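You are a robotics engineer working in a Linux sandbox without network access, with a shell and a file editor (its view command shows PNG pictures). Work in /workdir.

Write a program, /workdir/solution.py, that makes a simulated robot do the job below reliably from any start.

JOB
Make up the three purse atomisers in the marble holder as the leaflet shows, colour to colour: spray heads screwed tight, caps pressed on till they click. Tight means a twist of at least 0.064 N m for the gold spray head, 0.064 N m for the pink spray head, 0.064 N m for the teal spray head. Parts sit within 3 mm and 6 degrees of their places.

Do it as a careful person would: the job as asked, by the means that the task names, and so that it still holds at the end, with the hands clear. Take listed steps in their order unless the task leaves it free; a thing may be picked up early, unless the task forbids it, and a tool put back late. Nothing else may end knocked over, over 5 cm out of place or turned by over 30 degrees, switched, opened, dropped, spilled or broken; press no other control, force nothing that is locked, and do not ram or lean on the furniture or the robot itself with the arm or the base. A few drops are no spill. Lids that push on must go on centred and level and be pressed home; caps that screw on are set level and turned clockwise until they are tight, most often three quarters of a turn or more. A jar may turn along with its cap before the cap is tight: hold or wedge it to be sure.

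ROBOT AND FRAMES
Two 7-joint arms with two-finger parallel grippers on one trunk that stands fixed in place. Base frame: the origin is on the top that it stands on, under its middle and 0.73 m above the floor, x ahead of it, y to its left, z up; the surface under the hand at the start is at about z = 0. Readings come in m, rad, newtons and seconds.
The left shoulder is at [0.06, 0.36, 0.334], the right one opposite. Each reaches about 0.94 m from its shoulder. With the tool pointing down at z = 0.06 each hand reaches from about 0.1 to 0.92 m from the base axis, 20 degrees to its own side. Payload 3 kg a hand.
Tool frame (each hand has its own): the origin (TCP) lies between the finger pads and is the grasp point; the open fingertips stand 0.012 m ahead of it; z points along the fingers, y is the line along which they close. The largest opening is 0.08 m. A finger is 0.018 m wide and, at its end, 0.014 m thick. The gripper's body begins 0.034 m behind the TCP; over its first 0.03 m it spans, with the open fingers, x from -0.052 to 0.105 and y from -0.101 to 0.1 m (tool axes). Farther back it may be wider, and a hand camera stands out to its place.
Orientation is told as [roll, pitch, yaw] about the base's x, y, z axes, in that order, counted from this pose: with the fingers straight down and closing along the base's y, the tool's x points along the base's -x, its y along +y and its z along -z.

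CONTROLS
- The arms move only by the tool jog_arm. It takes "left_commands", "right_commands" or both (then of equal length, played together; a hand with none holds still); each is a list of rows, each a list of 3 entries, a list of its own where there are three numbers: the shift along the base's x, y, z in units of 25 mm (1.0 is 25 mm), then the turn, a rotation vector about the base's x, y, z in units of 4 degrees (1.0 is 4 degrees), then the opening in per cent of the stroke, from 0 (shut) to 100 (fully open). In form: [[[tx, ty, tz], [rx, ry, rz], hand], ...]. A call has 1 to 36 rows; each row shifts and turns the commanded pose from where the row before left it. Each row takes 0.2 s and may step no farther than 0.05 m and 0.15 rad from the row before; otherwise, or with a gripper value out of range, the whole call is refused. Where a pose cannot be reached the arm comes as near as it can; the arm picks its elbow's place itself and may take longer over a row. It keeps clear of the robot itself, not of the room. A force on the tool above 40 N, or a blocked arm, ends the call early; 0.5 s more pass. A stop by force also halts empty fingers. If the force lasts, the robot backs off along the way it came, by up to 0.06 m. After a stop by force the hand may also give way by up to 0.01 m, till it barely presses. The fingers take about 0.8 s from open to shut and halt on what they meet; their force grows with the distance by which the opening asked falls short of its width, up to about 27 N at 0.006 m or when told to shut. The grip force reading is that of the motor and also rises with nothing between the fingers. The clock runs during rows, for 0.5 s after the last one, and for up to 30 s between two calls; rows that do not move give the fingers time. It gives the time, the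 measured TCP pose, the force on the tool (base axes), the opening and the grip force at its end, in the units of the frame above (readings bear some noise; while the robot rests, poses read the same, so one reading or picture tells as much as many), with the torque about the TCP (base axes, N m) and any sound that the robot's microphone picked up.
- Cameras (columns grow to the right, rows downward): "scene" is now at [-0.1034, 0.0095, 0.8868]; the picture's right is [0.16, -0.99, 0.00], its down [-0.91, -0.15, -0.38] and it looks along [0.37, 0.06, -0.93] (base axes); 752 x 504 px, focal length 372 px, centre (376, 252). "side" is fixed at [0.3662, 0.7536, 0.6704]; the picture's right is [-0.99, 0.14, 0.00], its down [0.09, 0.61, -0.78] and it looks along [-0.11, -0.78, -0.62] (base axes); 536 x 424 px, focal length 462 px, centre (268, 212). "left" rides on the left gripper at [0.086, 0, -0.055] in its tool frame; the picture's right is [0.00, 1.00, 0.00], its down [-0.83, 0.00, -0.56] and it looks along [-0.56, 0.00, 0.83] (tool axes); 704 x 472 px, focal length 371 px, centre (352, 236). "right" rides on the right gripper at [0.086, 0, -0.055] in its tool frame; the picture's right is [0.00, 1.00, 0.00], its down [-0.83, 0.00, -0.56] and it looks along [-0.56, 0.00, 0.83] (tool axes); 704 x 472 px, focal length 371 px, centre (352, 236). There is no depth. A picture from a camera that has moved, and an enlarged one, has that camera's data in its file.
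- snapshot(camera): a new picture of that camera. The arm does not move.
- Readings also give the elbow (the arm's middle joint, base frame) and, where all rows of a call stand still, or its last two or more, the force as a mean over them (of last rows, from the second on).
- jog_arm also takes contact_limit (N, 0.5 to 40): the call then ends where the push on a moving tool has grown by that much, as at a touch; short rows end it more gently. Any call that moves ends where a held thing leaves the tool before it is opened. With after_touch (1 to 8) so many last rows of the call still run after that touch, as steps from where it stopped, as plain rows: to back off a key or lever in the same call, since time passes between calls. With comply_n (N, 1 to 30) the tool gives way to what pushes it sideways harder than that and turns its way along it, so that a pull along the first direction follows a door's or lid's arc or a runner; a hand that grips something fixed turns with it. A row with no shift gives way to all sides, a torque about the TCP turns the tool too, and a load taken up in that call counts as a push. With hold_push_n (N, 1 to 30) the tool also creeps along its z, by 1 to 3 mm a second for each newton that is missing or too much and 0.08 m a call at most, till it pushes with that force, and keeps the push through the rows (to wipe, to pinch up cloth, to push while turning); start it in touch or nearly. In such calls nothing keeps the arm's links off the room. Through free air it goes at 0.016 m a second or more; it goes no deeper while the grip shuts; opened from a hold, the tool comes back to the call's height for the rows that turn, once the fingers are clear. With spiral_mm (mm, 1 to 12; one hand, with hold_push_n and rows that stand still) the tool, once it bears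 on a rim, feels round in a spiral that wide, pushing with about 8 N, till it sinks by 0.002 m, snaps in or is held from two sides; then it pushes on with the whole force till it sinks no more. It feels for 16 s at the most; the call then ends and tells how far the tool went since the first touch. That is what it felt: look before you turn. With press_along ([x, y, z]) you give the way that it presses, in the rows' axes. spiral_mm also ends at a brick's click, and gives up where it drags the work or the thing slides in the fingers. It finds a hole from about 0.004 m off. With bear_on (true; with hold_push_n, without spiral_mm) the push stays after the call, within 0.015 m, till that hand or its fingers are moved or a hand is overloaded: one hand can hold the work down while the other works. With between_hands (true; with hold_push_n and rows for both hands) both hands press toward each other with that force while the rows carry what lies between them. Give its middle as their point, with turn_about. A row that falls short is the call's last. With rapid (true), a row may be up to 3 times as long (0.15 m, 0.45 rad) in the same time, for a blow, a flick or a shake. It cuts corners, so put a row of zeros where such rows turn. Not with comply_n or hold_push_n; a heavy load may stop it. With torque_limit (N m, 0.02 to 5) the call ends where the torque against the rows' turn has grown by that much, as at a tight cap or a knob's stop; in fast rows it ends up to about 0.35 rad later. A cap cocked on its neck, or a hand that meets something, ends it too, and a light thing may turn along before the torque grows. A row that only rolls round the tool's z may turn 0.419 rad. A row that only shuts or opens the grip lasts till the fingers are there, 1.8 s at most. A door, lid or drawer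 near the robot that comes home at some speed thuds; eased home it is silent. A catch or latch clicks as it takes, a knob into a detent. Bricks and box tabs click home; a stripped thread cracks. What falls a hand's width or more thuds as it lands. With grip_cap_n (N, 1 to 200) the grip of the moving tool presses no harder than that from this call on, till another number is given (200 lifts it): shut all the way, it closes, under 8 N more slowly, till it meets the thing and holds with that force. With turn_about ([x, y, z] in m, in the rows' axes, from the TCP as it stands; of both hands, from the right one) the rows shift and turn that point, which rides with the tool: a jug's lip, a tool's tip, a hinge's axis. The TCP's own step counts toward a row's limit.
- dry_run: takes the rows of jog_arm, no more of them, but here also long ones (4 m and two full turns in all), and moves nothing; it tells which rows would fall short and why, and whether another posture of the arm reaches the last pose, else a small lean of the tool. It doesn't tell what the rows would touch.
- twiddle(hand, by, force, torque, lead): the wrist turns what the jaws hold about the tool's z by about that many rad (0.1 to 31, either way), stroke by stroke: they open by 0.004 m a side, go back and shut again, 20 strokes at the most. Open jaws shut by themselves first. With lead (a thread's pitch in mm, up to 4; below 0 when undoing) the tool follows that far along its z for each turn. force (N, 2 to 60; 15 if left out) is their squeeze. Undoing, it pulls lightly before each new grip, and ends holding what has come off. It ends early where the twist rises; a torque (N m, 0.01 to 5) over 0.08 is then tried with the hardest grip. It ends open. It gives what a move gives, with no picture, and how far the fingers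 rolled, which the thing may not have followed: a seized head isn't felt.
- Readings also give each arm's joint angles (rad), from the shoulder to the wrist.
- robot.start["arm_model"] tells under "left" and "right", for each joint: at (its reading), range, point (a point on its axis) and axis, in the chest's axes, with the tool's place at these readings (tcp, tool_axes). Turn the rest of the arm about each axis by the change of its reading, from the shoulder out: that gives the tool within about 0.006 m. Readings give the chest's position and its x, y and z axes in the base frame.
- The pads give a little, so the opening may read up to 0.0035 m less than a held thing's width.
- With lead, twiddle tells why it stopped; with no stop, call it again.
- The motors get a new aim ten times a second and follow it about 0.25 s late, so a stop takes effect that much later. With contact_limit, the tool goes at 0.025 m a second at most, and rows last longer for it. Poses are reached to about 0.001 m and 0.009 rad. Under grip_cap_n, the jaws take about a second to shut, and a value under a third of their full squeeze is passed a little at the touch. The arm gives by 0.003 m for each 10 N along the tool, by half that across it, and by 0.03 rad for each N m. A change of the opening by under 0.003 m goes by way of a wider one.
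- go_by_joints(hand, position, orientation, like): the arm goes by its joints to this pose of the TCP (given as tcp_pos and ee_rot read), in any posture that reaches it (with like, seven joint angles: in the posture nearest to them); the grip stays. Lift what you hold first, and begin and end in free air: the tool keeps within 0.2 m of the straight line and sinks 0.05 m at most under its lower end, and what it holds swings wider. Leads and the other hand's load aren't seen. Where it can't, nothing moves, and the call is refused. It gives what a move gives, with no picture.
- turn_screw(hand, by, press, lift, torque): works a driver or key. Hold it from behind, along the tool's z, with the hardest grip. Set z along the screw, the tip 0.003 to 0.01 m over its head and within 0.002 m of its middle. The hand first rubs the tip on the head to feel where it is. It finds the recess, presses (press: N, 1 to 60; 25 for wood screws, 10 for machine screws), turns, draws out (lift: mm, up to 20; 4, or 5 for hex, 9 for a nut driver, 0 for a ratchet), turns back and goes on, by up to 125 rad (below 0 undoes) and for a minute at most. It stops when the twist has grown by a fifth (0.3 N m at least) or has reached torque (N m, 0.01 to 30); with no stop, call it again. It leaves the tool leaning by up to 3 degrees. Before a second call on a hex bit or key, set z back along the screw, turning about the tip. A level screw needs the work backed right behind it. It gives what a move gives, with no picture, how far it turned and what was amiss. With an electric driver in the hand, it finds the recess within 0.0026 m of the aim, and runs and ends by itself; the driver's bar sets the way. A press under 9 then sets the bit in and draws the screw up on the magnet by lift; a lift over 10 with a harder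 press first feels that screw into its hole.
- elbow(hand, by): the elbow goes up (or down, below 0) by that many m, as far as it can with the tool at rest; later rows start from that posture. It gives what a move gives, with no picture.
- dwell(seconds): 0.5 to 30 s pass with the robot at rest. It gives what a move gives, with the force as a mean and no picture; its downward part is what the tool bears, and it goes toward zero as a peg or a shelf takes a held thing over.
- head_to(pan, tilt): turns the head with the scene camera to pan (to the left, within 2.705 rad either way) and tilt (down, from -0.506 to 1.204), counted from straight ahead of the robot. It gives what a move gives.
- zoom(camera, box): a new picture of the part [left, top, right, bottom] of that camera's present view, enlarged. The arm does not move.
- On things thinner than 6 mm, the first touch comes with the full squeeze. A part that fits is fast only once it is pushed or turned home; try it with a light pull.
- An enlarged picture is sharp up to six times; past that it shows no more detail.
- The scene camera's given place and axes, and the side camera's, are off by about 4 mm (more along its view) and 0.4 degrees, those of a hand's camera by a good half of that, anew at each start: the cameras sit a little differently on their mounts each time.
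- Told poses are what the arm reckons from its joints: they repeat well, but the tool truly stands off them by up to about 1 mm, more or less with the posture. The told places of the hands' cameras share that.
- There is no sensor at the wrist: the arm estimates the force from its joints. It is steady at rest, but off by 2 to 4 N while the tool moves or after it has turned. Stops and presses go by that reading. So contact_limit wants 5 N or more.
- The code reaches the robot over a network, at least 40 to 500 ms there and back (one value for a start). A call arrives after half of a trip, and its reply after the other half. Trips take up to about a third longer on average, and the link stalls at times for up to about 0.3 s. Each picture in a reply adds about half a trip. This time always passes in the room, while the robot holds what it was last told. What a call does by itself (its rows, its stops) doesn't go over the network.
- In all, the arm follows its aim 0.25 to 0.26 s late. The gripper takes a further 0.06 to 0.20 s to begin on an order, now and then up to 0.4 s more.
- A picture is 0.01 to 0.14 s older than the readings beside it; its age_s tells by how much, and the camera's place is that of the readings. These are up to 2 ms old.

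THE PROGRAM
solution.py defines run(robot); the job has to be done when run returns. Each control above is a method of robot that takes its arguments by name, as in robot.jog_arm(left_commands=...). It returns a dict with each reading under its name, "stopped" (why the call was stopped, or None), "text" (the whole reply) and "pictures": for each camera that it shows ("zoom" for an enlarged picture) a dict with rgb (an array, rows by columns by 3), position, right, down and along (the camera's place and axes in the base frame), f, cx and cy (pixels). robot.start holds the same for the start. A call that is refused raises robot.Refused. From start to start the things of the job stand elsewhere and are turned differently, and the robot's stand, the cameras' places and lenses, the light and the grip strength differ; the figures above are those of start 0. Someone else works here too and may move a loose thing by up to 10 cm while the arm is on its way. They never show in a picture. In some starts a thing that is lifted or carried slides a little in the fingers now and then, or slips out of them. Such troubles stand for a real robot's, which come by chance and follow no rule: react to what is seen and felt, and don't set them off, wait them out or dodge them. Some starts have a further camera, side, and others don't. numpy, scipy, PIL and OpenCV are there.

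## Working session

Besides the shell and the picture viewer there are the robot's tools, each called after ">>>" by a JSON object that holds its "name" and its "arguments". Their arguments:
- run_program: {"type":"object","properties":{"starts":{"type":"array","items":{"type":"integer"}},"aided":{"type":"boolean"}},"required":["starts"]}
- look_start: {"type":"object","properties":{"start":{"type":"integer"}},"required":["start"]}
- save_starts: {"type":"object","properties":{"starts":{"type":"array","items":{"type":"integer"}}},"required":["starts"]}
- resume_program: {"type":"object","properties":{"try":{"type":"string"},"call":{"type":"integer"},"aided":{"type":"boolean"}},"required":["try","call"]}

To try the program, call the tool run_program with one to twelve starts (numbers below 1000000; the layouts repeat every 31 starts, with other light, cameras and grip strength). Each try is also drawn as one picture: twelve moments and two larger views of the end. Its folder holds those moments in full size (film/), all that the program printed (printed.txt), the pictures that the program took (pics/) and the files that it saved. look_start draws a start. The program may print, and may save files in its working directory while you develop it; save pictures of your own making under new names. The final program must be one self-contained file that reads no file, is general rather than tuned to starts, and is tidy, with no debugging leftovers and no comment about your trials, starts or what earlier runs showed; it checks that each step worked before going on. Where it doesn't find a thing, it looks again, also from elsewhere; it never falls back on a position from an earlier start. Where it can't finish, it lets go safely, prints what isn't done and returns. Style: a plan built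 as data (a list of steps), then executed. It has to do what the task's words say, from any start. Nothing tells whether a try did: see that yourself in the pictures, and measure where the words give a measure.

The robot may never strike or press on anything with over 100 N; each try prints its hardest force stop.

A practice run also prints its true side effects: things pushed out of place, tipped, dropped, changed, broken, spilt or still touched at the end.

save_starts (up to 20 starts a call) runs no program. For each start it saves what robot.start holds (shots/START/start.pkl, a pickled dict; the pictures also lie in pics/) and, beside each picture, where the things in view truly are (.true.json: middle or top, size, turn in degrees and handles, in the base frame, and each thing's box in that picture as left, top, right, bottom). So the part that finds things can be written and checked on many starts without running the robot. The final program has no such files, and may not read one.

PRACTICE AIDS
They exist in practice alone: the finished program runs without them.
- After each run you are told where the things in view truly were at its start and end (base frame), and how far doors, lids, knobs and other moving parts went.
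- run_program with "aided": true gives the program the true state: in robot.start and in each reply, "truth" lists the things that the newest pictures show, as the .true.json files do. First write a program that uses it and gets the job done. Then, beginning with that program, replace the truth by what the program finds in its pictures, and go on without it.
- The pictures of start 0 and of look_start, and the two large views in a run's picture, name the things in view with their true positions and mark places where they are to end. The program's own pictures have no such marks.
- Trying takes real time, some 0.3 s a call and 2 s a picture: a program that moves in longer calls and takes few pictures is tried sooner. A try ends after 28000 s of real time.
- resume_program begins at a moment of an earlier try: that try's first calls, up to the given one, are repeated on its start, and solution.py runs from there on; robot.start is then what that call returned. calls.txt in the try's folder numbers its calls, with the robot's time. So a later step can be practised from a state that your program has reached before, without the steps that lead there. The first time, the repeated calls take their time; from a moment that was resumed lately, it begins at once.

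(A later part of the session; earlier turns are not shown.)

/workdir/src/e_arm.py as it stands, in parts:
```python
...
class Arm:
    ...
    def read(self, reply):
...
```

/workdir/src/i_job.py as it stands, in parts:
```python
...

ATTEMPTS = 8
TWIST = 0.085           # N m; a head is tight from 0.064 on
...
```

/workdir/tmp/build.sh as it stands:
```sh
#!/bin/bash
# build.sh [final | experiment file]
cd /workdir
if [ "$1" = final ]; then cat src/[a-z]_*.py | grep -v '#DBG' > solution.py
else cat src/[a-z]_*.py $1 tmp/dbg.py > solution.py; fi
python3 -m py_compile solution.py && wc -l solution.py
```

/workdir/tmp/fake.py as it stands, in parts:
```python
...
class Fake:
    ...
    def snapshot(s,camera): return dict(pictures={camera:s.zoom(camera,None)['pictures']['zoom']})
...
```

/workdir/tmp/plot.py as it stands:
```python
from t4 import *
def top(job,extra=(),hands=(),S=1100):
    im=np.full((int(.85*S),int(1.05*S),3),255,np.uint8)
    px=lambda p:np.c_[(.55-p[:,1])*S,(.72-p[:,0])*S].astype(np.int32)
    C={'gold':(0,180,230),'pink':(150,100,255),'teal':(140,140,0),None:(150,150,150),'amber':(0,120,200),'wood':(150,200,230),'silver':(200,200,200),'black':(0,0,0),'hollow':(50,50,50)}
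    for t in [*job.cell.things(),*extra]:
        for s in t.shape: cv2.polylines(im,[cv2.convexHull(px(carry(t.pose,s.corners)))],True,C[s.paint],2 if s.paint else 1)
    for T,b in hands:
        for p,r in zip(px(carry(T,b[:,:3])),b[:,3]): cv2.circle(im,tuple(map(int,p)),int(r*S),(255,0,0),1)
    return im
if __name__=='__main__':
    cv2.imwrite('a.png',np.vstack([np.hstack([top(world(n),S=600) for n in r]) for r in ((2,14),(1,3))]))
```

```bash
cd /workdir; cat src/g_survey.py src/b_shapes.py; cat tmp/fk.sh; cat tmp/t12.py
```

```text
# ---------------------------------------------------------------- looking over the table

KINDS = ("case", "refill", "head", "cap")


def part_key(kind, colour):
    return kind, None if kind == "refill" else colour


class Survey:
    """Keeps the cell's model of the table up to date, and calibrates the cameras."""

    def __init__(self, cell):
        self.cell, self.robot = cell, cell.robot
        self.lens = View(self.robot.start["pictures"]["scene"])
        self.mount = np.eye(4)
        self.view, self.calibrated = None, False

    def overview(self, times, near=0.05, far=0.62):
        """The table from the head's camera, put together from pictures enlarged so many times."""
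        size = self.lens.size
        tile = size // times
        flat = self.lens.pixels([[x, y, 0] for x in (near, far) for y in (-0.48, 0.48)])
        counts = np.minimum(np.ceil(np.ptp(flat, axis=0) / tile).astype(int), times)
        corner = np.clip((flat.min(axis=0) + flat.max(axis=0) - counts * tile) / 2, 0, size - counts * tile)
        rows = []
        for row in range(counts[1]):
            boxes = [np.r_[low, low + tile] for low in corner.astype(int) + [tile * (k, row) for k in range(counts[0])]]
            rows.append([self.robot.zoom(camera="scene", box=box.tolist())["pictures"]["zoom"] for box in boxes])
        rgb = np.vstack([np.hstack([picture["rgb"] for picture in row]) for row in rows])
        return View(dict(rows[0][0], rgb=rgb), self.mount, white_of(rgb))

    def find_furnishings(self, times):
        """Finds the leaflet and the holder in a new overview; gives the overview's paint maps."""
        cell = self.cell
        cell.park_both()
        self.view = view = self.overview(times)
        maps = paint_maps(view)
        leaflet = find_leaflet(view, maps)
        if not leaflet:
            raise Trouble("the leaflet is not to be seen")
        beside = ~covered(view, [leaflet], 0)
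        pose, score = find_holder(view, {paint: where * beside for paint, where in maps.items()},
                                  [colour for colour in COLOURS if cell.stacks[colour]])
        if self.calibrated:
            fits = [fit_pose(cell.filled_holder(), guess, [view], guess, FLAT, reach * MM)
                    for guess, reach in ((cell.holder.pose, 4), (pose, 6), (pose, 20))]
            pose, (score,) = max(fits, key=lambda fit: fit[1])
            print("holder fits", [fit[1] for fit in fits])  #DBG
        if score < (0.4 if self.calibrated else 0.6):
            raise Trouble("the holder is not to be seen")
        cell.leaflet = leaflet
        cell.place_holder(pose)
        return maps

    def calibrate_hand(self, arm):
        """Finds the hand camera's mount and the holder's pose from views with the wrist rolled."""
        cell, holder = self.cell, self.cell.holder
        rolls = (arm.chain.low[6] + arm.chain.high[6]) / 2 + np.array([2.0, 0, -2.0])
        hand = swept(hand_balls(STROKE), np.arange(0, 6.2, 0.4))
        offsets = np.array(list(itertools.product((0, -0.04, 0.04), (0, -0.04, 0.04), (0, 0.04, 0.08))))
        tools = np.array([shift(holder.middle + offset + 0.125 * UP) @ FINGERS_DOWN for offset in offsets])
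        stations = cell.stations([arm], tools, hand, 0, 10 * length(offsets))
        views = []
        for roll in rolls:
            if not stations or not cell.travel(arm, np.r_[stations[0].above[:6], roll]):
                raise Trouble(f"the {arm.side} hand cannot look at the holder")
            views.append(arm.look(carry(holder.pose, oblong(0, -4, 180, 80, 30))))
        arm.white = white_of(np.vstack([view.rgb for view in views]))
        for view in views:
            view.white = arm.white
        x, shares = fit_from_afar(
            holder.shape, views,
            lambda x: [inverse(view.told @ nudge(x[6:])) @ holder.pose @ nudge(x[:6]) for view in views],
            (*FLAT, *[3 * MM] * 3, *[0.3 * DEG] * 3))
        print("calib", arm.side, six(nudge(x[:6])), six(nudge(x[6:])), np.round(shares, 2))  #DBG
        if min(shares) < 0.6:
            raise Trouble("the holder is not where it was seen")
        holder.pose, arm.mount = holder.pose @ nudge(x[:6]), nudge(x[6:])
        compare(holder)  #DBG
        cell.park(arm)

    def calibrate(self):
        for arm in self.cell.arms:
            if not self.cell.leaflet and arm.pose[0, 3] > 0.35:
                arm.jog(raised(arm.pose, 0.04))
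                arm.jog(shift(min(0.5 - arm.pose[0, 3], 0), 0, 0.42 - arm.pose[2, 3]) @ arm.pose, 0.04)
        self.find_furnishings(2)
        for arm in self.cell.arms:
            self.calibrate_hand(arm)
        holder = self.cell.holder
        flat = self.lens.pixels(carry(holder.pose, holder.corners))
        picture = self.robot.zoom(camera="scene", box=box_round(flat, self.lens.size, 6))["pictures"]["zoom"]
        view = View(picture, white=self.view.white)
        x, shares = fit_from_afar(holder.shape, [view], lambda x: [inverse(view.told @ nudge(x)) @ holder.pose],
                                  (4 * MM, 4 * MM, 8 * MM, *[0.4 * DEG] * 3))
        print("calib scene", six(nudge(x)), shares)  #DBG
        if shares[0] < 0.5:
            raise Trouble("the holder is not where it was seen")
        self.mount, self.calibrated = nudge(x), True

    def missing(self):
        cell = self.cell
        wanted = [part_key(kind, colour) for kind in KINDS for colour in COLOURS]
        for part in cell.loose + cell.fitted() + cell.carried():
            wanted.remove((part.kind, part.colour))
        return wanted

    def add_parts(self, view, maps):
        cell = self.cell
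        labels = Thing("labels", None, cell.holder.pose,
                       [Block(None, (x - 14, x + 14), (-31, -17), (29, 30)) for x, _ in SOCKETS.values()])
        drawings = Thing("drawings", None, cell.leaflet.pose, [Block(None, (-205, 205), (0, 1), (25, 290), frame=SHEET)])
        known = [labels, drawings, *cell.fitted(), *cell.loose, *cell.carried()]
        cell.loose += find_parts(view, maps, self.missing(), known, [cell.holder, *cell.boards])
        for t in cell.loose: t.view is view and compare(t, f"{t.merit:.2f}")  #DBG
        show(view, [cell.holder, *cell.loose], "over" if view is self.view else "search", cell.things())  #DBG

    def renew(self):
        """Finds everything anew, from other places if need be."""
        cell = self.cell
        hidden = [part.middle for part in cell.loose]
        maps = self.find_furnishings(4)
        compare(cell.holder)  #DBG
        cell.boards, cell.loose = find_boards(self.view, maps), []
        self.add_parts(self.view, maps)
        if self.missing():
            print("! searching", self.missing())  #DBG
            cell.park_both(PARKED[1])
            view = self.overview(4, -0.12, 0.72)
            self.add_parts(view, paint_maps(view))
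        hidden = [place for place in hidden if all(length(place - part.middle) > 0.02 for part in cell.loose)]
        for place in [*hidden, *itertools.product((0.3, 0.1, 0.5), (0, -0.2, 0.2, -0.38, 0.38), [0])]:
            if self.missing():
                self.look_at(np.array(place), 0.24)

    def look_at(self, place, width, axis=UP, forget=None):
        """Looks for missing parts round a place with an empty hand, along the axis if that is level."""
        cell = self.cell
        tools = np.array([shift(place[:2], height) @ turn(0, 0, yaw * DEG) @ FINGERS_DOWN @ shift(0.06, 0, 0)
                          for yaw in range(0, 360, 20) for height in (0.17, 0.22)])
        station = cell.go_above(cell.stations([arm for arm in cell.arms if not arm.held], tools,
                                              hand_balls(STROKE), 0, -8 * np.abs(tools[:, :3, 0] @ axis)))
        print("! look at", place.round(2), bool(station))  #DBG
        if station:
            view = station.arm.look(place + oblong(0, 0, width / MM, width / MM, 0))
            cell.loose = [part for part in cell.loose if part is not forget]
            self.add_parts(view, paint_maps(view))

    def find(self, kind, colour, closely):
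        """The loose parts of that kind and colour.  A cap's ends must have been told apart."""
        def known():
            return [part for part in self.cell.loose if (part.kind, part.colour) == part_key(kind, colour)]

        for part in known():
            plain = min(tilt(part.pose), abs(tilt(part.pose) - 90 * DEG)) < 4 * DEG
            if closely or kind == "cap" and not (plain and abs(facing(part, part.view)) > 0.4):
                self.look_at(part.middle, 0.12, part.pose[:3, 2], forget=part)
        if not known():
            raise Trouble(f"the {kind} is not to be seen")
        return known()


# ---------------------------------------------------------------- shapes of the things

class Patch:
    """A flat convex mark on a face that looks along the thing's z axis (or against it)."""
    solid = False

    def __init__(self, paint, corners, facing=1):
        self.paint, self.corners, self.facing = paint, np.asarray(corners, float), facing


class Solid:
    """A convex body with a paint."""
    solid = True

    def __init__(self, paint, corners):
        self.paint, self.corners = paint, corners
        self.planes = np.unique(ConvexHull(corners).equations.round(7), axis=0)
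        self.faces = self.planes[np.abs(self.planes[:, :3]).max(axis=1) > 0.999]       # the large flat ones

    def entry(self, eye, points):
        """Where the rays from eye enter the body (1 is at their point; inf if they miss)."""
        rate = (points - eye) @ self.planes[:, :3].T
        rate[np.abs(rate) < 1e-12] = 1e-12
        share = -(self.planes[:, :3] @ eye + self.planes[:, 3]) / rate
        enters = np.where(rate < 0, share, 0).max(axis=1)
        leaves = np.where(rate > 0, share, np.inf).min(axis=1)
        return np.where(enters < leaves, enters, np.inf)


class Block(Solid):
    """A box from its extents in mm, with bevelled edges, set in a frame."""

    def __init__(self, paint, x, y, z, bevel=0.0, frame=np.eye(4)):
        extents = np.array([x, y, z]) * MM
        self.half = np.abs(extents[:, 1] - extents[:, 0]) / 2
        middle = frame @ shift(extents.mean(axis=1))
        self.inward = inverse(middle)
        signs = np.array(list(itertools.product((-1, 1), repeat=3)))
        corners = np.vstack([signs * (self.half - bevel * MM * (1 - axis)) for axis in np.eye(3)])
        super().__init__(paint, carry(middle, np.unique(corners, axis=0)))

    def distance(self, points):
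        over = np.abs(carry(self.inward, points)) - self.half
        return length(np.maximum(over, 0)) + np.minimum(over.max(axis=-1), 0)


class Drum(Solid):
    """A cylinder about the z axis from its measures in mm, with bevelled rims."""

    def __init__(self, paint, radius, low, high, low_bevel=0.0, high_bevel=0.0):
        self.radius, self.low, self.high = radius * MM, low * MM, high * MM
        rings = [circle(radius - low_bevel, low), circle(radius, low + low_bevel),
                 circle(radius, high - high_bevel), circle(radius - high_bevel, high)]
        super().__init__(paint, np.unique(np.vstack(rings), axis=0))

    def distance(self, points):
        out = length(points[..., :2]) - self.radius
        past = np.maximum(self.low - points[..., 2], points[..., 2] - self.high)
        return np.hypot(np.maximum(out, 0), np.maximum(past, 0)) + np.minimum(np.maximum(out, past), 0)


def circle(radius, z, count=36):
    angles = np.arange(count) * 2 * np.pi / count
    return np.c_[radius * np.cos(angles), radius * np.sin(angles), np.full(count, z)] * MM


def oblong(x, y, width, depth, z):
    return np.array([[x + a * width / 2, y + b * depth / 2, z] for a in (-1, 1) for b in (-1, 1)]) * MM


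SOCKETS = {"gold": (-62, 8), "pink": (0, 8), "teal": (62, 8)}
SHEET = turn(-30 * DEG, 0, 0)


@cache
def shape_of(kind, colour=None):
    """The pieces of a thing; its origin is the middle of its underside."""
    if kind == "case":
        return (Block(colour, (-13.83, 13.83), (-13.83, 13.83), (0, 59.9), 1.1),
                Drum("silver", 12, 59.9, 70, 0, 0.5), Patch("hollow", circle(10.1, 70)))
    if kind == "refill":
        return Drum("amber", 8.42, 0, 70.5, 0.8), Drum("silver", 8.3, 70.5, 80.1, 0, 1.1), Drum(None, 2, 80.1, 84)
    if kind == "head":
        return (Drum(colour, 15, 0, 11.6, 0.4, 1), Drum(colour, 11.3, 11.6, 32.1, 0, 1.1),
                Drum("black", 6.8, 32.1, 44.3, 0, 1.1))
    if kind == "cap":
        return (Drum(colour, 15, 0, 37, 0.4, 1),)
    if kind == "holder":
        return (Block(None, (-100, 100), (-42, 42), (0, 30)),
                *(Patch("hollow", oblong(x, y, 29, 29, 30)) for x, y in SOCKETS.values()),
                *(Patch(name, oblong(x, -24, 30, 16, 30.2)) for name, (x, _) in SOCKETS.items()))
    if kind == "board":
        return (Block("wood", (-85, 85), (-85, 85), (0, 16)),)
    if kind == "leaflet":
        return (Block(None, (-213, 213), (-4, 12), (0, 305), frame=SHEET),
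                Block(None, (-150, 150), (120, 195), (0, 200)))
    if kind == "mast":
        return (Drum(None, 50, 0, 75), Block(None, (-90, 80), (-26, 26), (75, 110)),
                Block(None, (-22, 22), (-22, 22), (0, 850), 8, shift(0, 0, 0.1) @ turn(0, -13 * DEG, 0)))
    if kind == "arm foot":      # with the room that the robot keeps round it
        return Block(None, (-155, 20), (-97, 97), (0, 60)), Drum(None, 101.5, 0, 155), Drum(None, 70, 155, 205)
    return (Block(None, (-30, 30), (-80, 80), (-100, -30)),)      # an obstacle, where a hand was stopped


def fingers_shape(opening):
    """The two fingers in the tool's frame, a little enlarged."""
    gap = opening / MM / 2
    return [block for side in (-1, 1) for block in (
        Block(None, (-10.5, 10.5), (side * (gap - 1), side * (gap + 17)), (-8, 13.5)),
        Block(None, (-12, 12), (side * (gap + 6), side * (gap + 28)), (-34, -8)))]


class Thing:
    """Something on the table, or in a hand, at a pose."""

    def __init__(self, kind, colour, pose, shape=None):
        self.kind, self.colour, self.pose = kind, colour, pose
        self.view = None        # the picture in which it was found
        self.shape = shape or shape_of(kind, colour)
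        self.solids = [piece for piece in self.shape if piece.solid]
        self.corners = np.vstack([piece.corners for piece in self.solids])
        self.own_middle = (self.corners.min(axis=0) + self.corners.max(axis=0)) / 2
        self.radius = length(self.corners - self.own_middle).max()

    @property
    def middle(self):
        return carry(self.pose, self.own_middle)

    def distance(self, points):
        points = carry(inverse(self.pose), points)
        return np.min([piece.distance(points) for piece in self.solids], axis=0)

    def hides(self, eye, points, paints):
        """Which points of an outline lie behind this thing, or before a piece of their own paint."""
        rays = points - eye
        near = length(np.cross(rays, self.middle - eye)) < self.radius * length(rays)
        hidden, inward = np.zeros(len(points), bool), inverse(self.pose)
        for piece in self.solids if near.any() else ():
            entry = piece.entry(carry(inward, eye), carry(inward, points[near]))
            hidden[near] |= entry < np.where(paints[near] == piece.paint, np.inf, 1)
        return hidden


#!/bin/bash
# fk.sh "drop seed" layouts...
cd /workdir/tmp; export OMP_NUM_THREADS=1 OPENBLAS_NUM_THREADS=1; A=$1; shift
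printf '%s\n' "$@" | xargs -P2 -I{} sh -c "timeout 250 python3 fake.py {} $A > /tmp/fk_{}.txt 2>&1"
for n in "$@"; do echo "--- $n"; grep -E '^(!|real|Not done|All )' /tmp/fk/$n/log.txt | grep -v -e 'earlier step' -e 'pressing' | cut -c1-130 | uniq | head -${MAX:-9}; grep -A99 Traceback /tmp/fk_$n.txt | tail -7; done
# feasibility of dropped parts
from plot import *
rng=np.random.default_rng(int(sys.argv[1]));ims=[]
for it in range(int(sys.argv[2])):
    n=rng.integers(31);job=world(n);c=job.cell;stage=rng.integers(12)
    try:
      for i,(k,cc) in enumerate(itertools.product(KINDS,COLOURS)):
        p=[p for p in c.loose if (p.kind,p.colour)==part_key(k,cc)][0]
        if i==stage:break
        c.loose.remove(p);p.pose=c.seat(k,cc);c.stacks[cc].append(p)
    except IndexError: continue
    m=p.middle+rng.random()*(c.seat(k,cc)[:3,3]-p.middle)
    def free():
        P=np.vstack([p.corners*(1,1,s)+(1-s)*p.own_middle for s in (1,.6,.2)])
        return min(t.distance(carry(p.pose,P)).min() for t in c.things(p))>0 and abs(p.middle[1])<.45
    while 1:
        p.pose=turn(0,0,rng.random()*6.3)@turn(0,(101 if k=='head' else 90)*DEG,0);p.pose=shift((m-p.middle)[:2]+rng.normal(0,.06,2),-carry(p.pose,p.corners)[:,2].min())@p.pose
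        if free():break
    if k in('cap','refill','case'):
        for _ in range(rng.integers(100)):
            p.pose=p.pose@shift(0,MM,0)
            if not free():p.pose=p.pose@shift(0,-MM,0);break
    t0=time.time();w=job.grips.fitting_ways(p,cc);r='direct %.1f'%w[0].cost if w else None
    if not w:
        w=job.grips.carrying_ways(p,cc);r='carry %.1f to %.0f'%(w[0][0].cost,tilt(w[1][0])/DEG) if w else 'NONE'
        if not w:
            t1=time.time();w=job.grips.pushing_ways(p);r='push %.1f %.0fs'%(w[0].cost,time.time()-t1) if w else r;h=hand_balls(0)[:24]
            im=top(job,hands=[(w[0].tool,h),(shift(w[0].push)@w[0].tool,h[:1])] if w else [],S=1100);im=cv2.copyMakeBorder(im,150,150,150,150,0);a,b=int((.55-p.middle[1])*1100),int((.72-p.middle[0])*1100)
            ims.append(im[b:b+300,a:a+300]);mont(ims,f'/tmp/none{sys.argv[1]}.png',4,1)
    print(n,k,r,round(time.time()-t0),flush=True)
```

```bash
cd /workdir; sed -i 's/^ATTEMPTS = 8/ATTEMPTS = 12/' src/i_job.py; tmp/build.sh; cat tmp/dbg.py; tmp/fk.sh "0 0" 5 19; tmp/fk.sh "0.15 1" 3 4
```

```text
1861 solution.py

import sys, pickle, time
np.set_printoptions(precision=2, suppress=True, linewidth=200)
STATE = {"truth": [], "n": 0, "calls": 0, "t": 0}
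def six(T): return np.r_[T[:3, 3] * 1000, Rotation.from_matrix(T[:3, :3]).as_rotvec() / DEG]
def compare(t, tag=""):
    c = [x for x in STATE["truth"] if t.kind in x["name"].split() and (t.colour or "") in x["name"]]
    mid = carry(t.pose, [0, 0, 0.042]) if t.kind == "refill" else t.middle
    s = f"  {tag} {t.colour} {t.kind} at {(mid * 1000).round(1)} tilt {tilt(t.pose) / DEG:.1f}"
    if c:
        x = min(c, key=lambda x: length(t.middle - x["centre"]))
        s += f" | err {((mid - x['centre']) * 1000).round(1)} true tilt {x['tilt']}"
        if t.kind in ("case", "holder"): s += f" dyaw {(heading(t.pose[:, 0]) / DEG - x['yaw'] + 45) % 90 - 45:.1f}"
        else: s += f" yaw {x['yaw']}"
        s += "".join(f" {k}={v}" for k, v in x.items() if k not in ("name", "centre", "size", "yaw", "tilt", "foot_top_z", "box"))
    print(s)
def show(v, things, tag, others=()):
    im = np.clip(v.rgb[..., ::-1] * 1.2, 0, 255).astype(np.uint8).copy()
    for t in things:
        seen = inverse(v.pose) @ t.pose
        P, n, pa = outline(v, t.shape, seen, [o for o in [*others, *things] if o is not t])
        if not len(P): continue
        fl = v.flatten(carry(seen, P)); o, s = find_edges(v, fl, n, pa, 3)
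        for a, c, d in zip(fl, o, s):
            cv2.circle(im, tuple(np.round(a * 16).astype(int)), 12, (0, 255, 0) if d > 0.035 and abs(c) < 1.5 else (0, 0, 255), -1, cv2.LINE_AA, 4)
    STATE["n"] += 1
    name = f"v{STATE['calls']:03d}_{STATE['n']:03d}_{tag}"
    cv2.imwrite(name + ".jpg", im)
    pickle.dump(dict(png=cv2.imencode(".png", v.rgb)[1], f=v.f, centre=v.centre, pose=v.pose, told=v.told, white=v.white,
                     riders=[(r.pose, r.corners[:, 1].max() * 2 - 0.056) for r in v.riders], truth=STATE["truth"],
                     things=[(t.kind, t.colour, t.pose) for t in things], others=[(t.kind, t.colour, t.pose) for t in others]), open(name + ".pkl", "wb"))
class Spy:
    def __init__(s, robot):
        s.robot = robot; s.start = robot.start; s.Refused = robot.Refused; STATE["truth"] = robot.start.get("truth") or []
    def __getattr__(s, name):
        def call(**k):
            STATE["calls"] += 1
            r = getattr(s.robot, name)(**k)
            if r.get("truth"): STATE["truth"] = r["truth"]
            if "time_s" in r:
                STATE["t"] = r["time_s"]
                side = k.get("hand") or ("left" if "left_commands" in k else "right")
                extra = [l for l in r["text"].split("\n") if not l.startswith(("left_", "right_", "chest", "head", "time_s", "left joints allow", "right joints allow"))]
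                opts = {a: b for a, b in k.items() if a not in ("left_commands", "right_commands", "position", "orientation", "like", "hand")}
                if extra or opts or r["stopped"]:
                    print(f"    #{STATE['calls']} t{r['time_s']} {name} {side[0]} {opts} p{np.array(r[side + '_tcp_pos']) * 1000} F{r[side + '_ft_force']} M{r[side + '_moment']} o{r[side + '_opening'] * 1000:.1f} g{r[side + '_finger_force']}", extra or r["stopped"] or "")
            return r
        return call
_run = run
def run(robot):
    t = time.time(); out = sys.stdout; sys.stdout = open("log.txt", "w", buffering=1)
    try:
        _run(Spy(robot))
    finally:
        print("real", round(time.time() - t), "cpu", round(time.process_time())); sys.stdout = out
        print("".join(l for l in open("log.txt") if l.startswith(("!", "real", "Not done", "All ")))[-900:])
--- 5
! moving pink cap 0 to 0 lean 0
All three atomisers are made up.
real 46 cpu 46
--- 19
! FAKE falls short
! moving gold head 101 to 101 lean -90
All three atomisers are made up.
real 50 cpu 50
--- 3
! DROP case [0.35 0.06 0.01] 90.0
! 55 fit the case of the pink atomiser the part has slipped out of the fingers
! moving pink case 90 to 0 lean 70
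! DROP refill [ 0.31 -0.04  0.01] 90.0
! 174 fit the refill of the teal atomiser the part has slipped out of the fingers
! moving None refill 90 to 90 lean -89
! DROP cap [ 0.14 -0.05  0.02] 90.0
! 384 fit the cap of the teal atomiser the part has slipped out of the fingers
! look at [ 0.15 -0.05  0.02] True
--- 4
! DROP case [0.26 0.09 0.01] 90.0
! 56 fit the case of the pink atomiser the part has slipped out of the fingers
! moving pink case 90 to 0 lean 70
! DROP case [0.43 0.21 0.01] 90.0
! 72 fit the case of the pink atomiser the part has slipped out of the fingers
! look at [0.43 0.21 0.01] True
! moving pink case 90 to 0 lean 70
! look at [0.48 0.34 0.04] True
! DROP head [ 0.32 -0.12  0.01] 101.0
```

```bash
cd /workdir; cat src/c_views.py src/d_find.py
```

```text
# ---------------------------------------------------------------- pictures and outline fitting

HUES = {"gold": 43 * DEG, "amber": 37 * DEG, "wood": 33 * DEG, "pink": -14 * DEG, "teal": 180 * DEG}


class View:
    """A picture with its camera (x right, y down, z along) and the things that ride with it."""

    def __init__(self, picture, mount=np.eye(4), white=np.ones(3), riders=()):
        self.rgb, self.white, self.riders = picture["rgb"], white, list(riders)
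        self.f = picture["f"]
        self.centre = np.array([picture["cx"], picture["cy"]]) - 0.5
        self.size = np.array(self.rgb.shape[1::-1])
        self.told = shift(picture["position"])
        axes = np.array([picture["right"], picture["down"], picture["along"]]).T
        self.told[:3, :3] = Rotation.from_matrix(axes).as_matrix()
        self.pose = self.told @ mount
        self.scale = self.f / self.pose[2, 3]       # pixels to the metre on the table, roughly

    def flatten(self, seen):
        """Pixels of points given in the camera's frame."""
        return self.centre + self.f * seen[..., :2] / np.maximum(seen[..., 2:], 1e-3)

    def pixels(self, points):
        return self.flatten(carry(inverse(self.pose), points))

    def point_at(self, pixel, height):
        """The point at that height which shows at the pixel."""
        ray = self.pose[:3, :3] @ np.r_[(np.asarray(pixel) - self.centre) / self.f, 1]
        return self.pose[:3, 3] + ray * (height - self.pose[2, 3]) / ray[2]

    @cached_property
    def tones(self):
        """Per pixel: two coordinates of tint (zero for grey) and the log of the brightness."""
        smooth = cv2.GaussianBlur(self.rgb.astype(np.float32), (0, 0), 0.7)
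        red, green, blue = cv2.split(smooth / self.white.astype(np.float32))
        bright = np.maximum(np.maximum(red, green), blue) + 8
        return cv2.merge([(red - (green + blue) / 2) / bright, 0.866 * (green - blue) / bright,
                          np.log(bright)])


def sample(image, pixels):
    """The image between its pixels; pixels is an array of rows x columns x 2."""
    return cv2.remap(image, pixels.astype(np.float32), None, cv2.INTER_LINEAR,
                     borderMode=cv2.BORDER_REPLICATE)


def white_of(rgb):
    """The colour cast of a picture that mostly shows grey things."""
    pixels = cv2.blur(rgb.astype(np.float32), (5, 5))[::5, ::5].reshape(-1, 3)
    pixels = pixels[(pixels.min(axis=1) > 30) & (pixels.max(axis=1) < 250)]
    casts = pixels / pixels.mean(axis=1, keepdims=True)
    white = np.median(casts, axis=0)
    for _ in range(3):
        off = length(casts - white)
        white = casts[off <= np.median(off)].mean(axis=0)
    return white


def outline(view, shape, seen, others):
    """The visible outline of a shape whose pose in the camera's frame is `seen`.

    Gives points in the shape's frame, outward normals in the picture, and each point's paint.
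    """
    eye = inverse(seen)[:3, 3]
    found = [(np.zeros((0, 3)), np.zeros((0, 2)), np.zeros(0, str))]
    for piece in shape:
        corners = carry(seen, piece.corners)
        turned_away = not piece.solid and (eye[2] - piece.corners[0, 2]) * piece.facing < 0.2 * length(eye)
        if piece.paint is None or turned_away or corners[:, 2].min() < 0.02:
            continue
        flat = view.flatten(corners)
        order = cv2.convexHull(flat.astype(np.float32), returnPoints=False)[:, 0]
        order = np.r_[order, order[0]]
        sides = np.diff(flat[order], axis=0)
        run = np.r_[0, np.cumsum(length(sides))]
        count = int(np.clip(run[-1] / 3, 12, 140))
        at = (np.arange(count) + 0.5) * run[-1] / count
        points = np.column_stack([np.interp(at, run, piece.corners[order, k]) for k in range(3)])
        along = sides[np.searchsorted(run, at) - 1]
        normals = np.c_[along[:, 1], -along[:, 0]] / length(along)[:, None]
        keep, paints = np.ones(count, bool), np.full(count, piece.paint, "U8")
        for face in piece.faces if piece.solid else ():
            if 0 < face[:3] @ eye + face[3] < 0.2 * length(eye):        # seen edge-on, it mirrors the room
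                keep &= points @ face[:3] + face[3] < -1.5 * MM
        for other in shape:
            if other is not piece and other.solid:
                entry = other.entry(eye, points)
                keep &= np.isinf(entry) if other.paint == piece.paint else entry > 1 - 0.6 * MM / length(eye)
                if piece.paint == "silver":     # it shows best as the end of the colour behind it
                    paints[np.isfinite(entry)] = other.paint
                    normals[np.isfinite(entry)] *= -1
        found.append((points[keep], normals[keep], paints[keep]))
    points, normals, paints = (np.concatenate(column) for column in zip(*found))
    flat = view.flatten(carry(seen, points))
    keep = np.all((flat > 4) & (flat < view.size - 5), axis=1)
    placed = carry(view.pose @ seen, points)
    for other in [*others, *view.riders]:
        keep[keep] = ~other.hides(view.pose[:3, 3], placed[keep], paints[keep])
    return points[keep], normals[keep], paints[keep]


def find_edges(view, flat, normals, paints, reach):
    """For each outline point the offset (px) of the best edge along its normal, and its strength."""
    offsets = np.arange(-np.ceil(reach) - 2, np.ceil(reach) + 3)
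    lines = flat[:, None] + offsets[:, None] * normals[:, None]
    across = (normals[:, ::-1] * (1, -1))[:, None]
    tones = sum(sample(view.tones, lines + side * across) for side in (-1.3, 0, 1.3)) / 3
    tint, light = length(tones[..., :2]), tones[..., 2]
    tint_rise, light_rise = tint[:, 2:] - tint[:, :-2], light[:, 2:] - light[:, :-2]
    strength = np.maximum(tint_rise, 0) + 0.25 * np.abs(light_rise)
    for paint in np.unique(paints):
        rows = paints == paint
        if paint in HUES:
            like, unlike = np.moveaxis(tones[rows, :, :2] @ turn(0, 0, HUES[paint])[:2, :2], -1, 0)
            own = np.maximum(like - np.abs(unlike), 0)
            if paint == "amber":        # it is evenly bright, which tells it from gold in the shade
                own *= np.clip(1.15 + light[rows] - np.median(light[rows, 0]), 0, 1)
            strength[rows] = own[:, :-2] - own[:, 2:]
        elif paint == "hollow":
            strength[rows] = 0.4 * light_rise[rows]
        elif paint == "black":
            strength[rows] = (tint_rise + 0.4 * light_rise)[rows]
    before, middle, after = strength[:, :-2], strength[:, 1:-1], strength[:, 2:]
    peaks = np.where((middle >= before) & (middle >= after), middle, 0)
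    places = offsets[2:-2] + np.clip(0.5 * (after - before) / np.maximum(2 * middle - before - after, 1e-6), -1, 1)
    merit = np.tanh(peaks / 0.2) * (1 - 0.5 * np.abs(offsets[2:-2]) / offsets[-1])
    best = np.arange(len(flat)), merit.argmax(axis=1)
    return places[best], peaks[best]


def fit_outline(shape, views, place, spread, reach, others=()):
    """Finds the unknowns for which the shape's outline lies on edges of all the views.

    place(x) gives the shape's pose in each camera's frame; x is expected within `spread` of
    zero, and edges within `reach` (m).  Gives x and, per view, the share of the outline matched.
    """
    spread = np.asarray(spread, float)
    x = np.zeros(len(spread))
    shares = [0.0] * len(views)
    for narrowing in (1, 1, 0.6, 0.35, 0.2, 0.1, 0, 0):
        marks = []
        for k, (view, seen) in enumerate(zip(views, place(x * spread))):
            points, normals, paints = outline(view, shape, seen, others)
            if len(points) >= 12:
                scale = view.f / carry(seen, points)[:, 2].mean()
                window = max(3, narrowing * reach * scale, 0.5 * MM * scale)
                flat = view.flatten(carry(seen, points))
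                offsets, strength = find_edges(view, flat, normals, paints, window)
                trust = np.clip((strength - 0.025) / 0.08, 0, 1)
                marks.append((k, points, normals, flat + offsets[:, None] * normals, trust, window))
        if not marks:
            break

        def misses(guess):
            poses = place(guess * spread)
            return [np.sum((views[k].flatten(carry(poses[k], points)) - edges) * normals, axis=1) / window
                    for k, points, normals, edges, _, window in marks]

        trust = np.concatenate([mark[4] for mark in marks])
        miss = np.concatenate(misses(x))
        slopes = np.column_stack([(np.concatenate(misses(x + 1e-3 * axis)) - miss) / 1e-3
                                  for axis in np.eye(len(x))])
        step = np.zeros(len(x))
        for width in (1.0, 0.5, 0.3, 0.25, 0.25):
            weights = 4 * trust / (1 + ((miss + slopes @ step) / width) ** 2) ** 2
            step = -np.linalg.solve(slopes.T * weights @ slopes + np.eye(len(x)), slopes.T * weights @ miss + x)
        x = x + step
        for (k, _, normals, _, trust, _), miss in zip(marks, misses(x)):
            parallel = np.sum(normals @ normals.T > 0.9, axis=1)        # short ends count more than long sides
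            shares[k] = np.average((np.abs(miss) < 0.6) & (trust > 0.1), weights=(parallel + 8) ** -0.7)
    return x * spread, shares


def fit_from_afar(shape, views, place, spread):
    """The best of several fits that search more and more widely for the edges."""
    fits = [fit_outline(shape, views, place, spread, reach * MM) for reach in (5, 9, 14, 20)]
    return max(fits, key=lambda fit: min(fit[1]))


def fit_pose(shape, pose, views, frame, spread, reach, others=()):
    """Refines a pose that may be off by `spread` (3 shifts, 3 turns) in the given frame."""
    cameras = [inverse(view.pose) @ frame for view in views]
    within = inverse(frame) @ pose
    x, shares = fit_outline(shape, views, lambda x: [camera @ nudge(x) @ within for camera in cameras],
                            spread, reach, others)
    return frame @ nudge(x) @ within, shares


# ---------------------------------------------------------------- finding things in a picture

TINTS = {"gold": (41, 17, 0.35, 2), "pink": (-13, 22, 0.2, 2), "teal": (180, 30, 0.25, 2),
         "wood": (33, 14, 0.16, 0.35)}       # hue, its tolerance, least and most saturation
LEAFLET_SPOTS = {"pink": [(-22, 83), (-22, 103), (-22, 63), (127, 67), (-47, 199), (-149, 84)],
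                 "gold": [(-54, 115), (-54, 75), (85, 67), (-69, 207), (-170, 92)],
                 "teal": [(12, 91), (12, 51), (170, 67), (-25, 190), (-127, 76)]}
RESTING_TILTS = {"case": (0, 68, 90, 180), "refill": (0, 75, 90), "head": (0, 101), "cap": (0, 65, 90)}
TABLE_TILTS = {"case": (0, 90, 180), "refill": (0, 90), "head": (0, 101), "cap": (0, 90, 180)}
REFILL_HOLE = 4 * MM        # height of the floor of the holes in the refills' board
LEANING = (6 * MM, 6 * MM, 4 * MM, 0.3 * DEG, 6 * DEG, 12 * DEG)
STANDING = (6 * MM, 6 * MM, 4 * MM, 0.3 * DEG, 0.3 * DEG, 10 * DEG)
FLAT = (6 * MM, 6 * MM, 0.15 * MM, 0.1 * DEG, 0.1 * DEG, 5 * DEG)


def in_work_area(point):
    return (point[..., 0] > -0.12) & (point[..., 0] < 0.72) & (np.abs(point[..., 1]) < 0.55)


def paint_maps(view):
    """For each paint, where the picture shows it (1) and where not (0)."""
    first, second, light = cv2.split(view.tones)
    tint, hue = cv2.cartToPolar(first, second, angleInDegrees=True)
    maps = {paint: (np.abs((hue - own + 180) % 360 - 180) < within) & (tint > least) & (tint < most)
            for paint, (own, within, least, most) in TINTS.items()}
    coarse = np.clip(light[::4, ::4] * 40, 0, 255).astype(np.uint8)
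    ground = cv2.resize(cv2.medianBlur(coarse, 41), light.shape[::-1]) / 40
    maps["black"] = (light < ground - 0.4) & (tint < 0.25)
    maps["hollow"] = light < ground - 0.3
    glitter = cv2.blur(np.abs(light - cv2.blur(light, (5, 5))), (5, 5))
    maps["silver"] = (tint < 0.17) * np.where((glitter > 0.025) | (light > ground + 0.2), 1, 0.45)
    maps["amber"] = maps["gold"]
    return {paint: where.astype(np.float32) for paint, where in maps.items()}


def paint_over(image, view, thing, value, origin=(0, 0)):
    """Fills the thing's pieces, the farthest first; value(piece) gives each one's filling."""
    seen = inverse(view.pose) @ thing.pose
    eye = inverse(seen)[:3, 3]
    top_first = eye[2] < thing.solids[0].corners[:, 2].max()
    for piece in thing.solids[::-1] if top_first else thing.shape:
        corners = carry(seen, piece.corners)
        if corners[:, 2].min() > 0.02:
            hull = cv2.convexHull(np.round((view.flatten(corners) - origin) * 8).astype(np.int32))
            cv2.fillConvexPoly(image, hull, value(piece), shift=3)


def covered(view, things, margin):
    """The pixels that show one of the things, or lie within a margin (px) of them."""
    mask = np.zeros(view.rgb.shape[:2], np.uint8)
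    for thing in things:
        paint_over(mask, view, thing, lambda piece: 1)
    return cv2.dilate(mask, np.ones((2 * margin + 1,) * 2, np.uint8)) > 0


def match_pattern(view, pattern):
    """The pose on the table at which a pattern, given as (map, points) pairs, scores best."""
    maps = [cv2.GaussianBlur(where, (0, 0), view.scale * 2.7 * MM) for where, _ in pattern]
    anchor = pattern[0][1][0]

    def poses_at(guesses):
        poses = np.tile(np.eye(4), (len(guesses), 1, 1))
        poses[:, :3, :3] = Rotation.from_rotvec(guesses[:, 2:] * UP).as_matrix()
        poses[:, :2, 3] = guesses[:, :2] - (poses[:, :3, :3] @ anchor)[:, :2]
        return poses

    def scores(guesses):
        poses = poses_at(guesses)
        values = [sample(where, view.pixels(carry(poses, points))) for where, (_, points) in zip(maps, pattern)]
        return np.hstack(values).mean(axis=1) * in_work_area(poses[:, :3, 3])

    spacing = max(2, int(view.scale * 5.5 * MM))
    pixels = np.argwhere(maps[0][::spacing, ::spacing] > 0.4)[:, ::-1] * spacing
    if not len(pixels):
        return np.eye(4), 0.0
    places = np.array([view.point_at(pixel, anchor[2])[:2] for pixel in pixels[:20000]])
    tried = [np.c_[places, np.full(len(places), yaw)] for yaw in np.arange(0, 360, 3) * DEG]
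    best = np.vstack(tried)[np.concatenate([scores(guesses) for guesses in tried]).argmax()]
    for step in (2, 1, 0.5):
        guesses = best + np.array(list(itertools.product(range(-3, 4), repeat=3))) * step * (MM, MM, DEG / 2)
        best = guesses[scores(guesses).argmax()]
    return poses_at(best[None])[0], scores(best[None])[0]


def find_leaflet(view, maps):
    pattern = [(maps[colour], carry(SHEET, [(x * MM, 0, z * MM) for x, z in spots]))
               for colour, spots in LEAFLET_SPOTS.items()]
    pose, score = match_pattern(view, pattern)
    return Thing("leaflet", None, pose) if score > 0.5 else None


def find_holder(view, maps, filled):
    """The holder's pose, by its three labels and by its sockets or the cases in them, and a score."""
    grey = 1 - np.max([maps[paint] for paint in (*TINTS, "black")], axis=0)
    pattern = [(maps[colour], oblong(SOCKETS[colour][0], -24, 18, 5, 30)) for colour in ("pink", "gold", "teal")]
    pattern += [(maps[colour], oblong(*SOCKETS[colour], 16, 16, 45)) if colour in filled else
                (maps["hollow"], oblong(*SOCKETS[colour], 16, 16, 30)) for colour in COLOURS]
    pattern += [(grey, oblong(0, 0, width, 60, 30)) for width in (62, 180)]
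    return match_pattern(view, pattern)


def find_boards(view, maps):
    boards, wood = [], maps["wood"].copy()
    rim = np.vstack([oblong(0, 0, *sides, 0) for share in (0.3, 0.85) for sides in ((1, share), (share, 1))])
    while True:
        inside = np.vstack([np.zeros(3), rim * 100, rim * 162]) + 0.014 * UP
        pose, score = match_pattern(view, [(wood, inside), (1 - wood, rim * 182 + 0.01 * UP)])
        if score < 0.7:
            return boards
        boards.append(Thing("board", None, pose))
        wood[covered(view, boards[-1:], 3)] = 0


def rest_at(part, view, pixel, supports):
    """Puts the part's middle on the pixel's ray, as low as the table and the supports allow."""
    part.pose = shift(-part.middle) @ part.pose
    corners = carry(part.pose, part.corners)
    height = -corners[:, 2].min()
    if part.kind == "refill" and tilt(part.pose) < 10 * DEG:
        height, supports = height + REFILL_HOLE, []
    while any(thing.distance(np.maximum(corners + view.point_at(pixel, height), (-1, -1, 8 * MM))).min() < -4 * MM
              for thing in supports):
        height += 2 * MM
    part.pose = shift(view.point_at(pixel, height)) @ part.pose


def evidence(view, maps, part, reach):
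    """How many pixels speak for the part, less those against it, for shifts up to reach (px)."""
    flat = view.pixels(carry(part.pose, part.corners))
    origin = np.floor(flat.min(axis=0))
    size = (flat.max(axis=0) - origin).astype(int) + 2
    numbers = {piece.paint: number for number, piece in enumerate(part.solids, 1) if piece.paint}
    drawn = np.zeros(size[::-1], np.uint8)
    paint_over(drawn, view, part, lambda piece: numbers.get(piece.paint, 0), origin)
    total = 0
    for paint, number in numbers.items():
        window = cv2.getRectSubPix(maps[paint], tuple(map(int, size + 2 * reach)), tuple(origin + (size - 1) / 2))
        total = total + cv2.matchTemplate(2 * window - 1, (drawn == number).astype(np.float32), cv2.TM_CCORR)
    return total, np.count_nonzero(drawn)


def refit(part, views, others, reach=4 * MM):
    """Refines the pose of a resting part; gives the share of its outline matched in the first view."""
    standing = abs(part.pose[2, 2]) > np.cos(4 * DEG)
    frame = shift(part.middle) @ turn(0, 0, heading(part.pose[:, 2]))
    part.pose, shares = fit_pose(part.shape, part.pose, views, frame, STANDING if standing else LEANING, reach, others)
    return shares[0]


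def pin_down(part, view, others):
    """Fits a part that seems to rest on the table anew, with the tilt and the height that follow.

    Gives the share of its outline that is matched then.
    """
    lean = min(TABLE_TILTS[part.kind], key=lambda lean: abs(lean * DEG - tilt(part.pose)))
    pose = turn(0, 0, heading(part.pose[:, 2 if lean % 180 else 0])) @ turn(0, lean * DEG, 0)
    floor = REFILL_HOLE if part.kind == "refill" and lean == 0 else 0
    middle = carry(pose, part.own_middle)
    height = floor + middle[2] - carry(pose, part.corners)[:, 2].min()
    if abs(lean * DEG - tilt(part.pose)) > 7 * DEG or abs(height - part.middle[2]) > 4.5 * MM:
        return 0.0
    spins = [pose @ turn(0, 0, spin * DEG) for spin in range(0, 360, 90)]
    pose = min(spins, key=lambda spin: length(turn_between(spin, part.pose)))
    place = view.point_at(view.pixels(part.middle), height)
    part.pose, shares = fit_pose(part.shape, shift(place - middle) @ pose, [view], shift(place), FLAT, 2 * MM, others)
    return shares[0]


def facing(part, view):
    """From 1, if the view is straight onto the part's top, to -1, if onto its underside."""
    eye = carry(inverse(part.pose), view.pose[:3, 3]) - part.own_middle
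    return eye[2] / length(eye)


def set_cap_way(cap, view):
    """Turns a cap's pose end for end if the end that shows is not the expected one."""
    top_shows = facing(cap, view) > 0
    face = np.array([circle(radius, 37 * top_shows) for radius in (2, 5, 7)])
    dim, bright = np.percentile(sample(view.tones, view.pixels(carry(cap.pose, face)))[..., 2], (5, 95))
    print("cap way", cap.colour, round(facing(cap, view), 2), round(bright - dim, 2))  #DBG
    if top_shows == (bright - dim > 0.33):      # the top is even, the hollow is not
        cap.pose = cap.pose @ shift(cap.own_middle) @ turn(np.pi, 0, 0) @ shift(-cap.own_middle)


def explain_blob(view, maps, pixel, reach, wanted, supports):
    """The wanted part that best explains the colour round a pixel, and how well it does."""
    guesses = []
    for kind, colour, lean in [(*key, lean) for key in wanted for lean in RESTING_TILTS[key[0]]]:
        turned = []
        for yaw in range(0, 360 if lean % 180 else 90 if kind == "case" else 1, 10):
            part = Thing(kind, colour, turn(0, 0, yaw * DEG) @ turn(0, lean * DEG, 0))
            rest_at(part, view, pixel, [])
            _, most, _, where = cv2.minMaxLoc(evidence(view, maps, part, reach)[0])
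            turned.append((most, part, pixel + where - reach))
        guesses += sorted(turned, key=lambda guess: -guess[0])[:2]
    strongest = max(1, *(most for most, _, _ in guesses))
    best, best_merit = None, 0.0
    for most, part, where in guesses:
        if most > 0.5 * strongest:
            rest_at(part, view, where, supports)
            share = refit(part, [view], supports)
            filling = load_balls(part, part.pose)
            propped = any((thing.distance(filling[:, :3]) - filling[:, 3]).min() < 2 * MM for thing in supports)
            share = pin_down(part, view, supports) or share * (0.95 if propped else 0.7)
            total, area = evidence(view, maps, part, 0)
            merit = share * (1 + total[0, 0] / area) / 2 * np.sqrt(most / strongest)
            merit *= 1.05 if tilt(part.pose) < 4 * DEG else 1
            if merit > best_merit:
                best, best_merit = part, merit
    return best, best_merit


def find_parts(view, maps, wanted, known, supports):
    """The wanted parts, given as (kind, colour), that show beside the known things."""
    open_pixels = ~covered(view, known, 6)
    found = []
    for colour in COLOURS:
        kinds = sorted({(kind, own) for kind, own in wanted if (own or "gold") == colour}, key=str)
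        left = cv2.morphologyEx((maps[colour] * open_pixels).astype(np.uint8), cv2.MORPH_OPEN, np.ones((5, 5)))
        for _ in range(14 if kinds else 0):
            count, blobs, stats, middles = cv2.connectedComponentsWithStats(left)
            largest = 1 + stats[1:, 4].argmax() if count > 1 else 0
            if not largest or stats[largest, 4] < (view.scale * 9 * MM) ** 2:
                break
            part, merit = None, 0
            if in_work_area(view.point_at(middles[largest], 0.02)):
                reach = int(stats[largest, 2:4].max() / 2)
                part, merit = explain_blob(view, maps, middles[largest], reach, kinds, supports)
            taken = covered(view, [part], 4) if merit > 0.35 else None
            if taken is not None and left[taken].mean() > 0.2:
                found.append((merit, part))
                left[taken] = 0
                maps = {paint: np.where(taken, 0.4 * where, where) for paint, where in maps.items()}
            else:
                left[blobs == largest] = 0
    parts, missing = [], list(wanted)
    for merit, part in sorted(found, key=lambda pair: -pair[0]):
        part.merit = merit  #DBG
        if (part.kind, part.colour) in missing:
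            missing.remove((part.kind, part.colour))
            parts.append(part)
            part.view = view
            if part.kind == "cap":
                set_cap_way(part, view)
        else: print("extra", part.kind, part.colour, merit, part.middle)  #DBG
    return parts
```

```bash
cd /workdir; sed -n 50,62p runs/017_start135/calls.txt | cut -c1-160; grep -n '^!' runs/017_start135/log.txt | head -20
```

```text
50 94.3 s zoom
51 96.0 s jog_arm
52 97.4 s jog_arm
53 98.8 s jog_arm
54 103.8 s jog_arm
55 105.0 s jog_arm
56 107.6 s jog_arm
57 108.8 s jog_arm
58 114.2 s go_by_joints
59 114.3 s zoom
60 114.4 s zoom
61 114.6 s zoom
62 114.8 s zoom
30:! 38 fit the case of the gold atomiser the part has slipped out of the fingers
49:! moving gold case 90 to 0 lean 70
54:! 56 fit the case of the gold atomiser the part has slipped out of the fingers
73:! look at [0.55 0.24 0.01] True
75:! moving gold case 97 to 90 lean 125
78:! 73 fit the case of the gold atomiser the case lies otherwise than it seemed
97:! 84 fit the case of the gold atomiser no grip is found on the case
116:! look at [0.55 0.24 0.01] True
118:! 94 fit the case of the gold atomiser no grip is found on the case
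137:! 101 fit the case of the gold atomiser no grip is found on the case
156:! look at [0.55 0.24 0.01] True
158:! 110 fit the case of the gold atomiser no grip is found on the case
177:! 117 fit the case of the gold atomiser no grip is found on the case
205:! 150 fit the case of the teal atomiser the part has slipped out of the fingers
222:! searching [('case', 'teal')]
225:! moving teal case 90 to 90 lean -110
248:! moving teal case 90 to 0 lean 70
297:! 250 fit the refill of the pink atomiser the part has slipped out of the fingers
448:! moving teal cap 90 to 90 lean -90
```

>>> {"name": "resume_program", "arguments": {"try": "017_start135", "call": 56, "aided": true}}

```text
start 135: the program crashed; ended at 108 s after 0 calls; force stops 0; side effects: none; picture: runs/018_start135/film.png
truly, at the start (base frame, m): marble holder middle [0.162, 0.051, 0.015], turned -109.0 degrees; gold atomiser case middle [0.398, 0.395, 0.035], turned 56.0 degrees; perfume refill middle [0.295, 0.324, 0.046], turned -88.0 degrees; pink atomiser case middle [0.424, 0.072, 0.035], turned -147.0 degrees; perfume refill middle [0.297, 0.268, 0.046], turned -88.0 degrees; teal atomiser case middle [0.284, 0.421, 0.035], turned 176.0 degrees; perfume refill middle [0.299, 0.212, 0.046], turned -88.0 degrees; gold spray head middle [0.372, -0.039, 0.022], turned 162.0 degrees; gold atomiser cap middle [0.358, 0.037, 0.019], turned 88.0 degrees; pink spray head middle [0.178, -0.25, 0.022], turned -99.0 degrees; pink atomiser cap middle [0.183, -0.168, 0.019], turned 11.0 degrees; teal spray head middle [0.382, -0.306, 0.022], turned 93.0 degrees; teal atomiser cap middle [0.444, -0.207, 0.015], turned -83.0 degrees; purse spray leaflet middle [0.596, 0.005, 0.133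], turned -97.0 degrees; cap board middle [0.318, -0.178, 0.006], turned -86.0 degrees; refill board middle [0.337, 0.27, 0.008], turned -88.0 degrees
truly, at the end (base frame, m): marble holder middle [0.162, 0.051, 0.015], turned -109.0 degrees; gold atomiser case middle [0.57, 0.28, 0.025], turned 76.0 degrees; perfume refill middle [0.295, 0.324, 0.046], turned -88.0 degrees; pink atomiser case middle [0.424, 0.072, 0.035], turned -147.0 degrees; perfume refill middle [0.297, 0.268, 0.046], turned -88.0 degrees; teal atomiser case middle [0.284, 0.421, 0.035], turned 176.0 degrees; perfume refill middle [0.299, 0.212, 0.046], turned -88.0 degrees; gold spray head middle [0.372, -0.039, 0.022], turned 162.0 degrees; gold atomiser cap middle [0.358, 0.037, 0.019], turned 88.0 degrees; pink spray head middle [0.178, -0.25, 0.022], turned -99.0 degrees; pink atomiser cap middle [0.183, -0.168, 0.019], turned 11.0 degrees; teal spray head middle [0.382, -0.306, 0.022], turned 93.0 degrees; teal atomiser cap middle [0.444, -0.207, 0.015], turned -83.0 degrees; refill board middle [0.337, 0.27, 0.008], turned -88.0 degrees; purse spray leaflet middle [0.596, 0.005, 0.133], turned -97.0 degrees
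real 0 cpu 1

Traceback (most recent call last):
  File "solution.py", line 1858, in run
    _run(Spy(robot))
    ~~~~^^^^^^^^^^^^
  File "solution.py", line 1794, in run
    job = Job(robot)
  File "solution.py", line 1482, in __init__
    self.cell = Cell(robot)
                ~~~~^^^^^^^
  File "solution.py", line 933, in __init__
    self.arms = [Arm(robot, "left"), Arm(robot, "right")]
                 ~~~^^^^^^^^^^^^^^^
  File "solution.py", line 787, in __init__
    self.lens = View(robot.start["pictures"][side])
                     ~~~~~~~~~~~~~~~~~~~~~~~^^^^^^
KeyError: 'left'
```

```bash
cd /workdir/tmp; python3 - <<'E'
s=open('dbg.py').read()
s=s.replace('''STATE["truth"] = robot.start.get("truth") or []
''','''STATE["truth"] = robot.start.get("truth") or []
        for c in ("left", "right", "scene"):
            if c not in s.start["pictures"]: s.start["pictures"][c] = s.snapshot(camera=c)["pictures"][c]
''',1)
open('dbg.py','w').write(s)
E
cd ..; tmp/build.sh
```

```text
1863 solution.py
```

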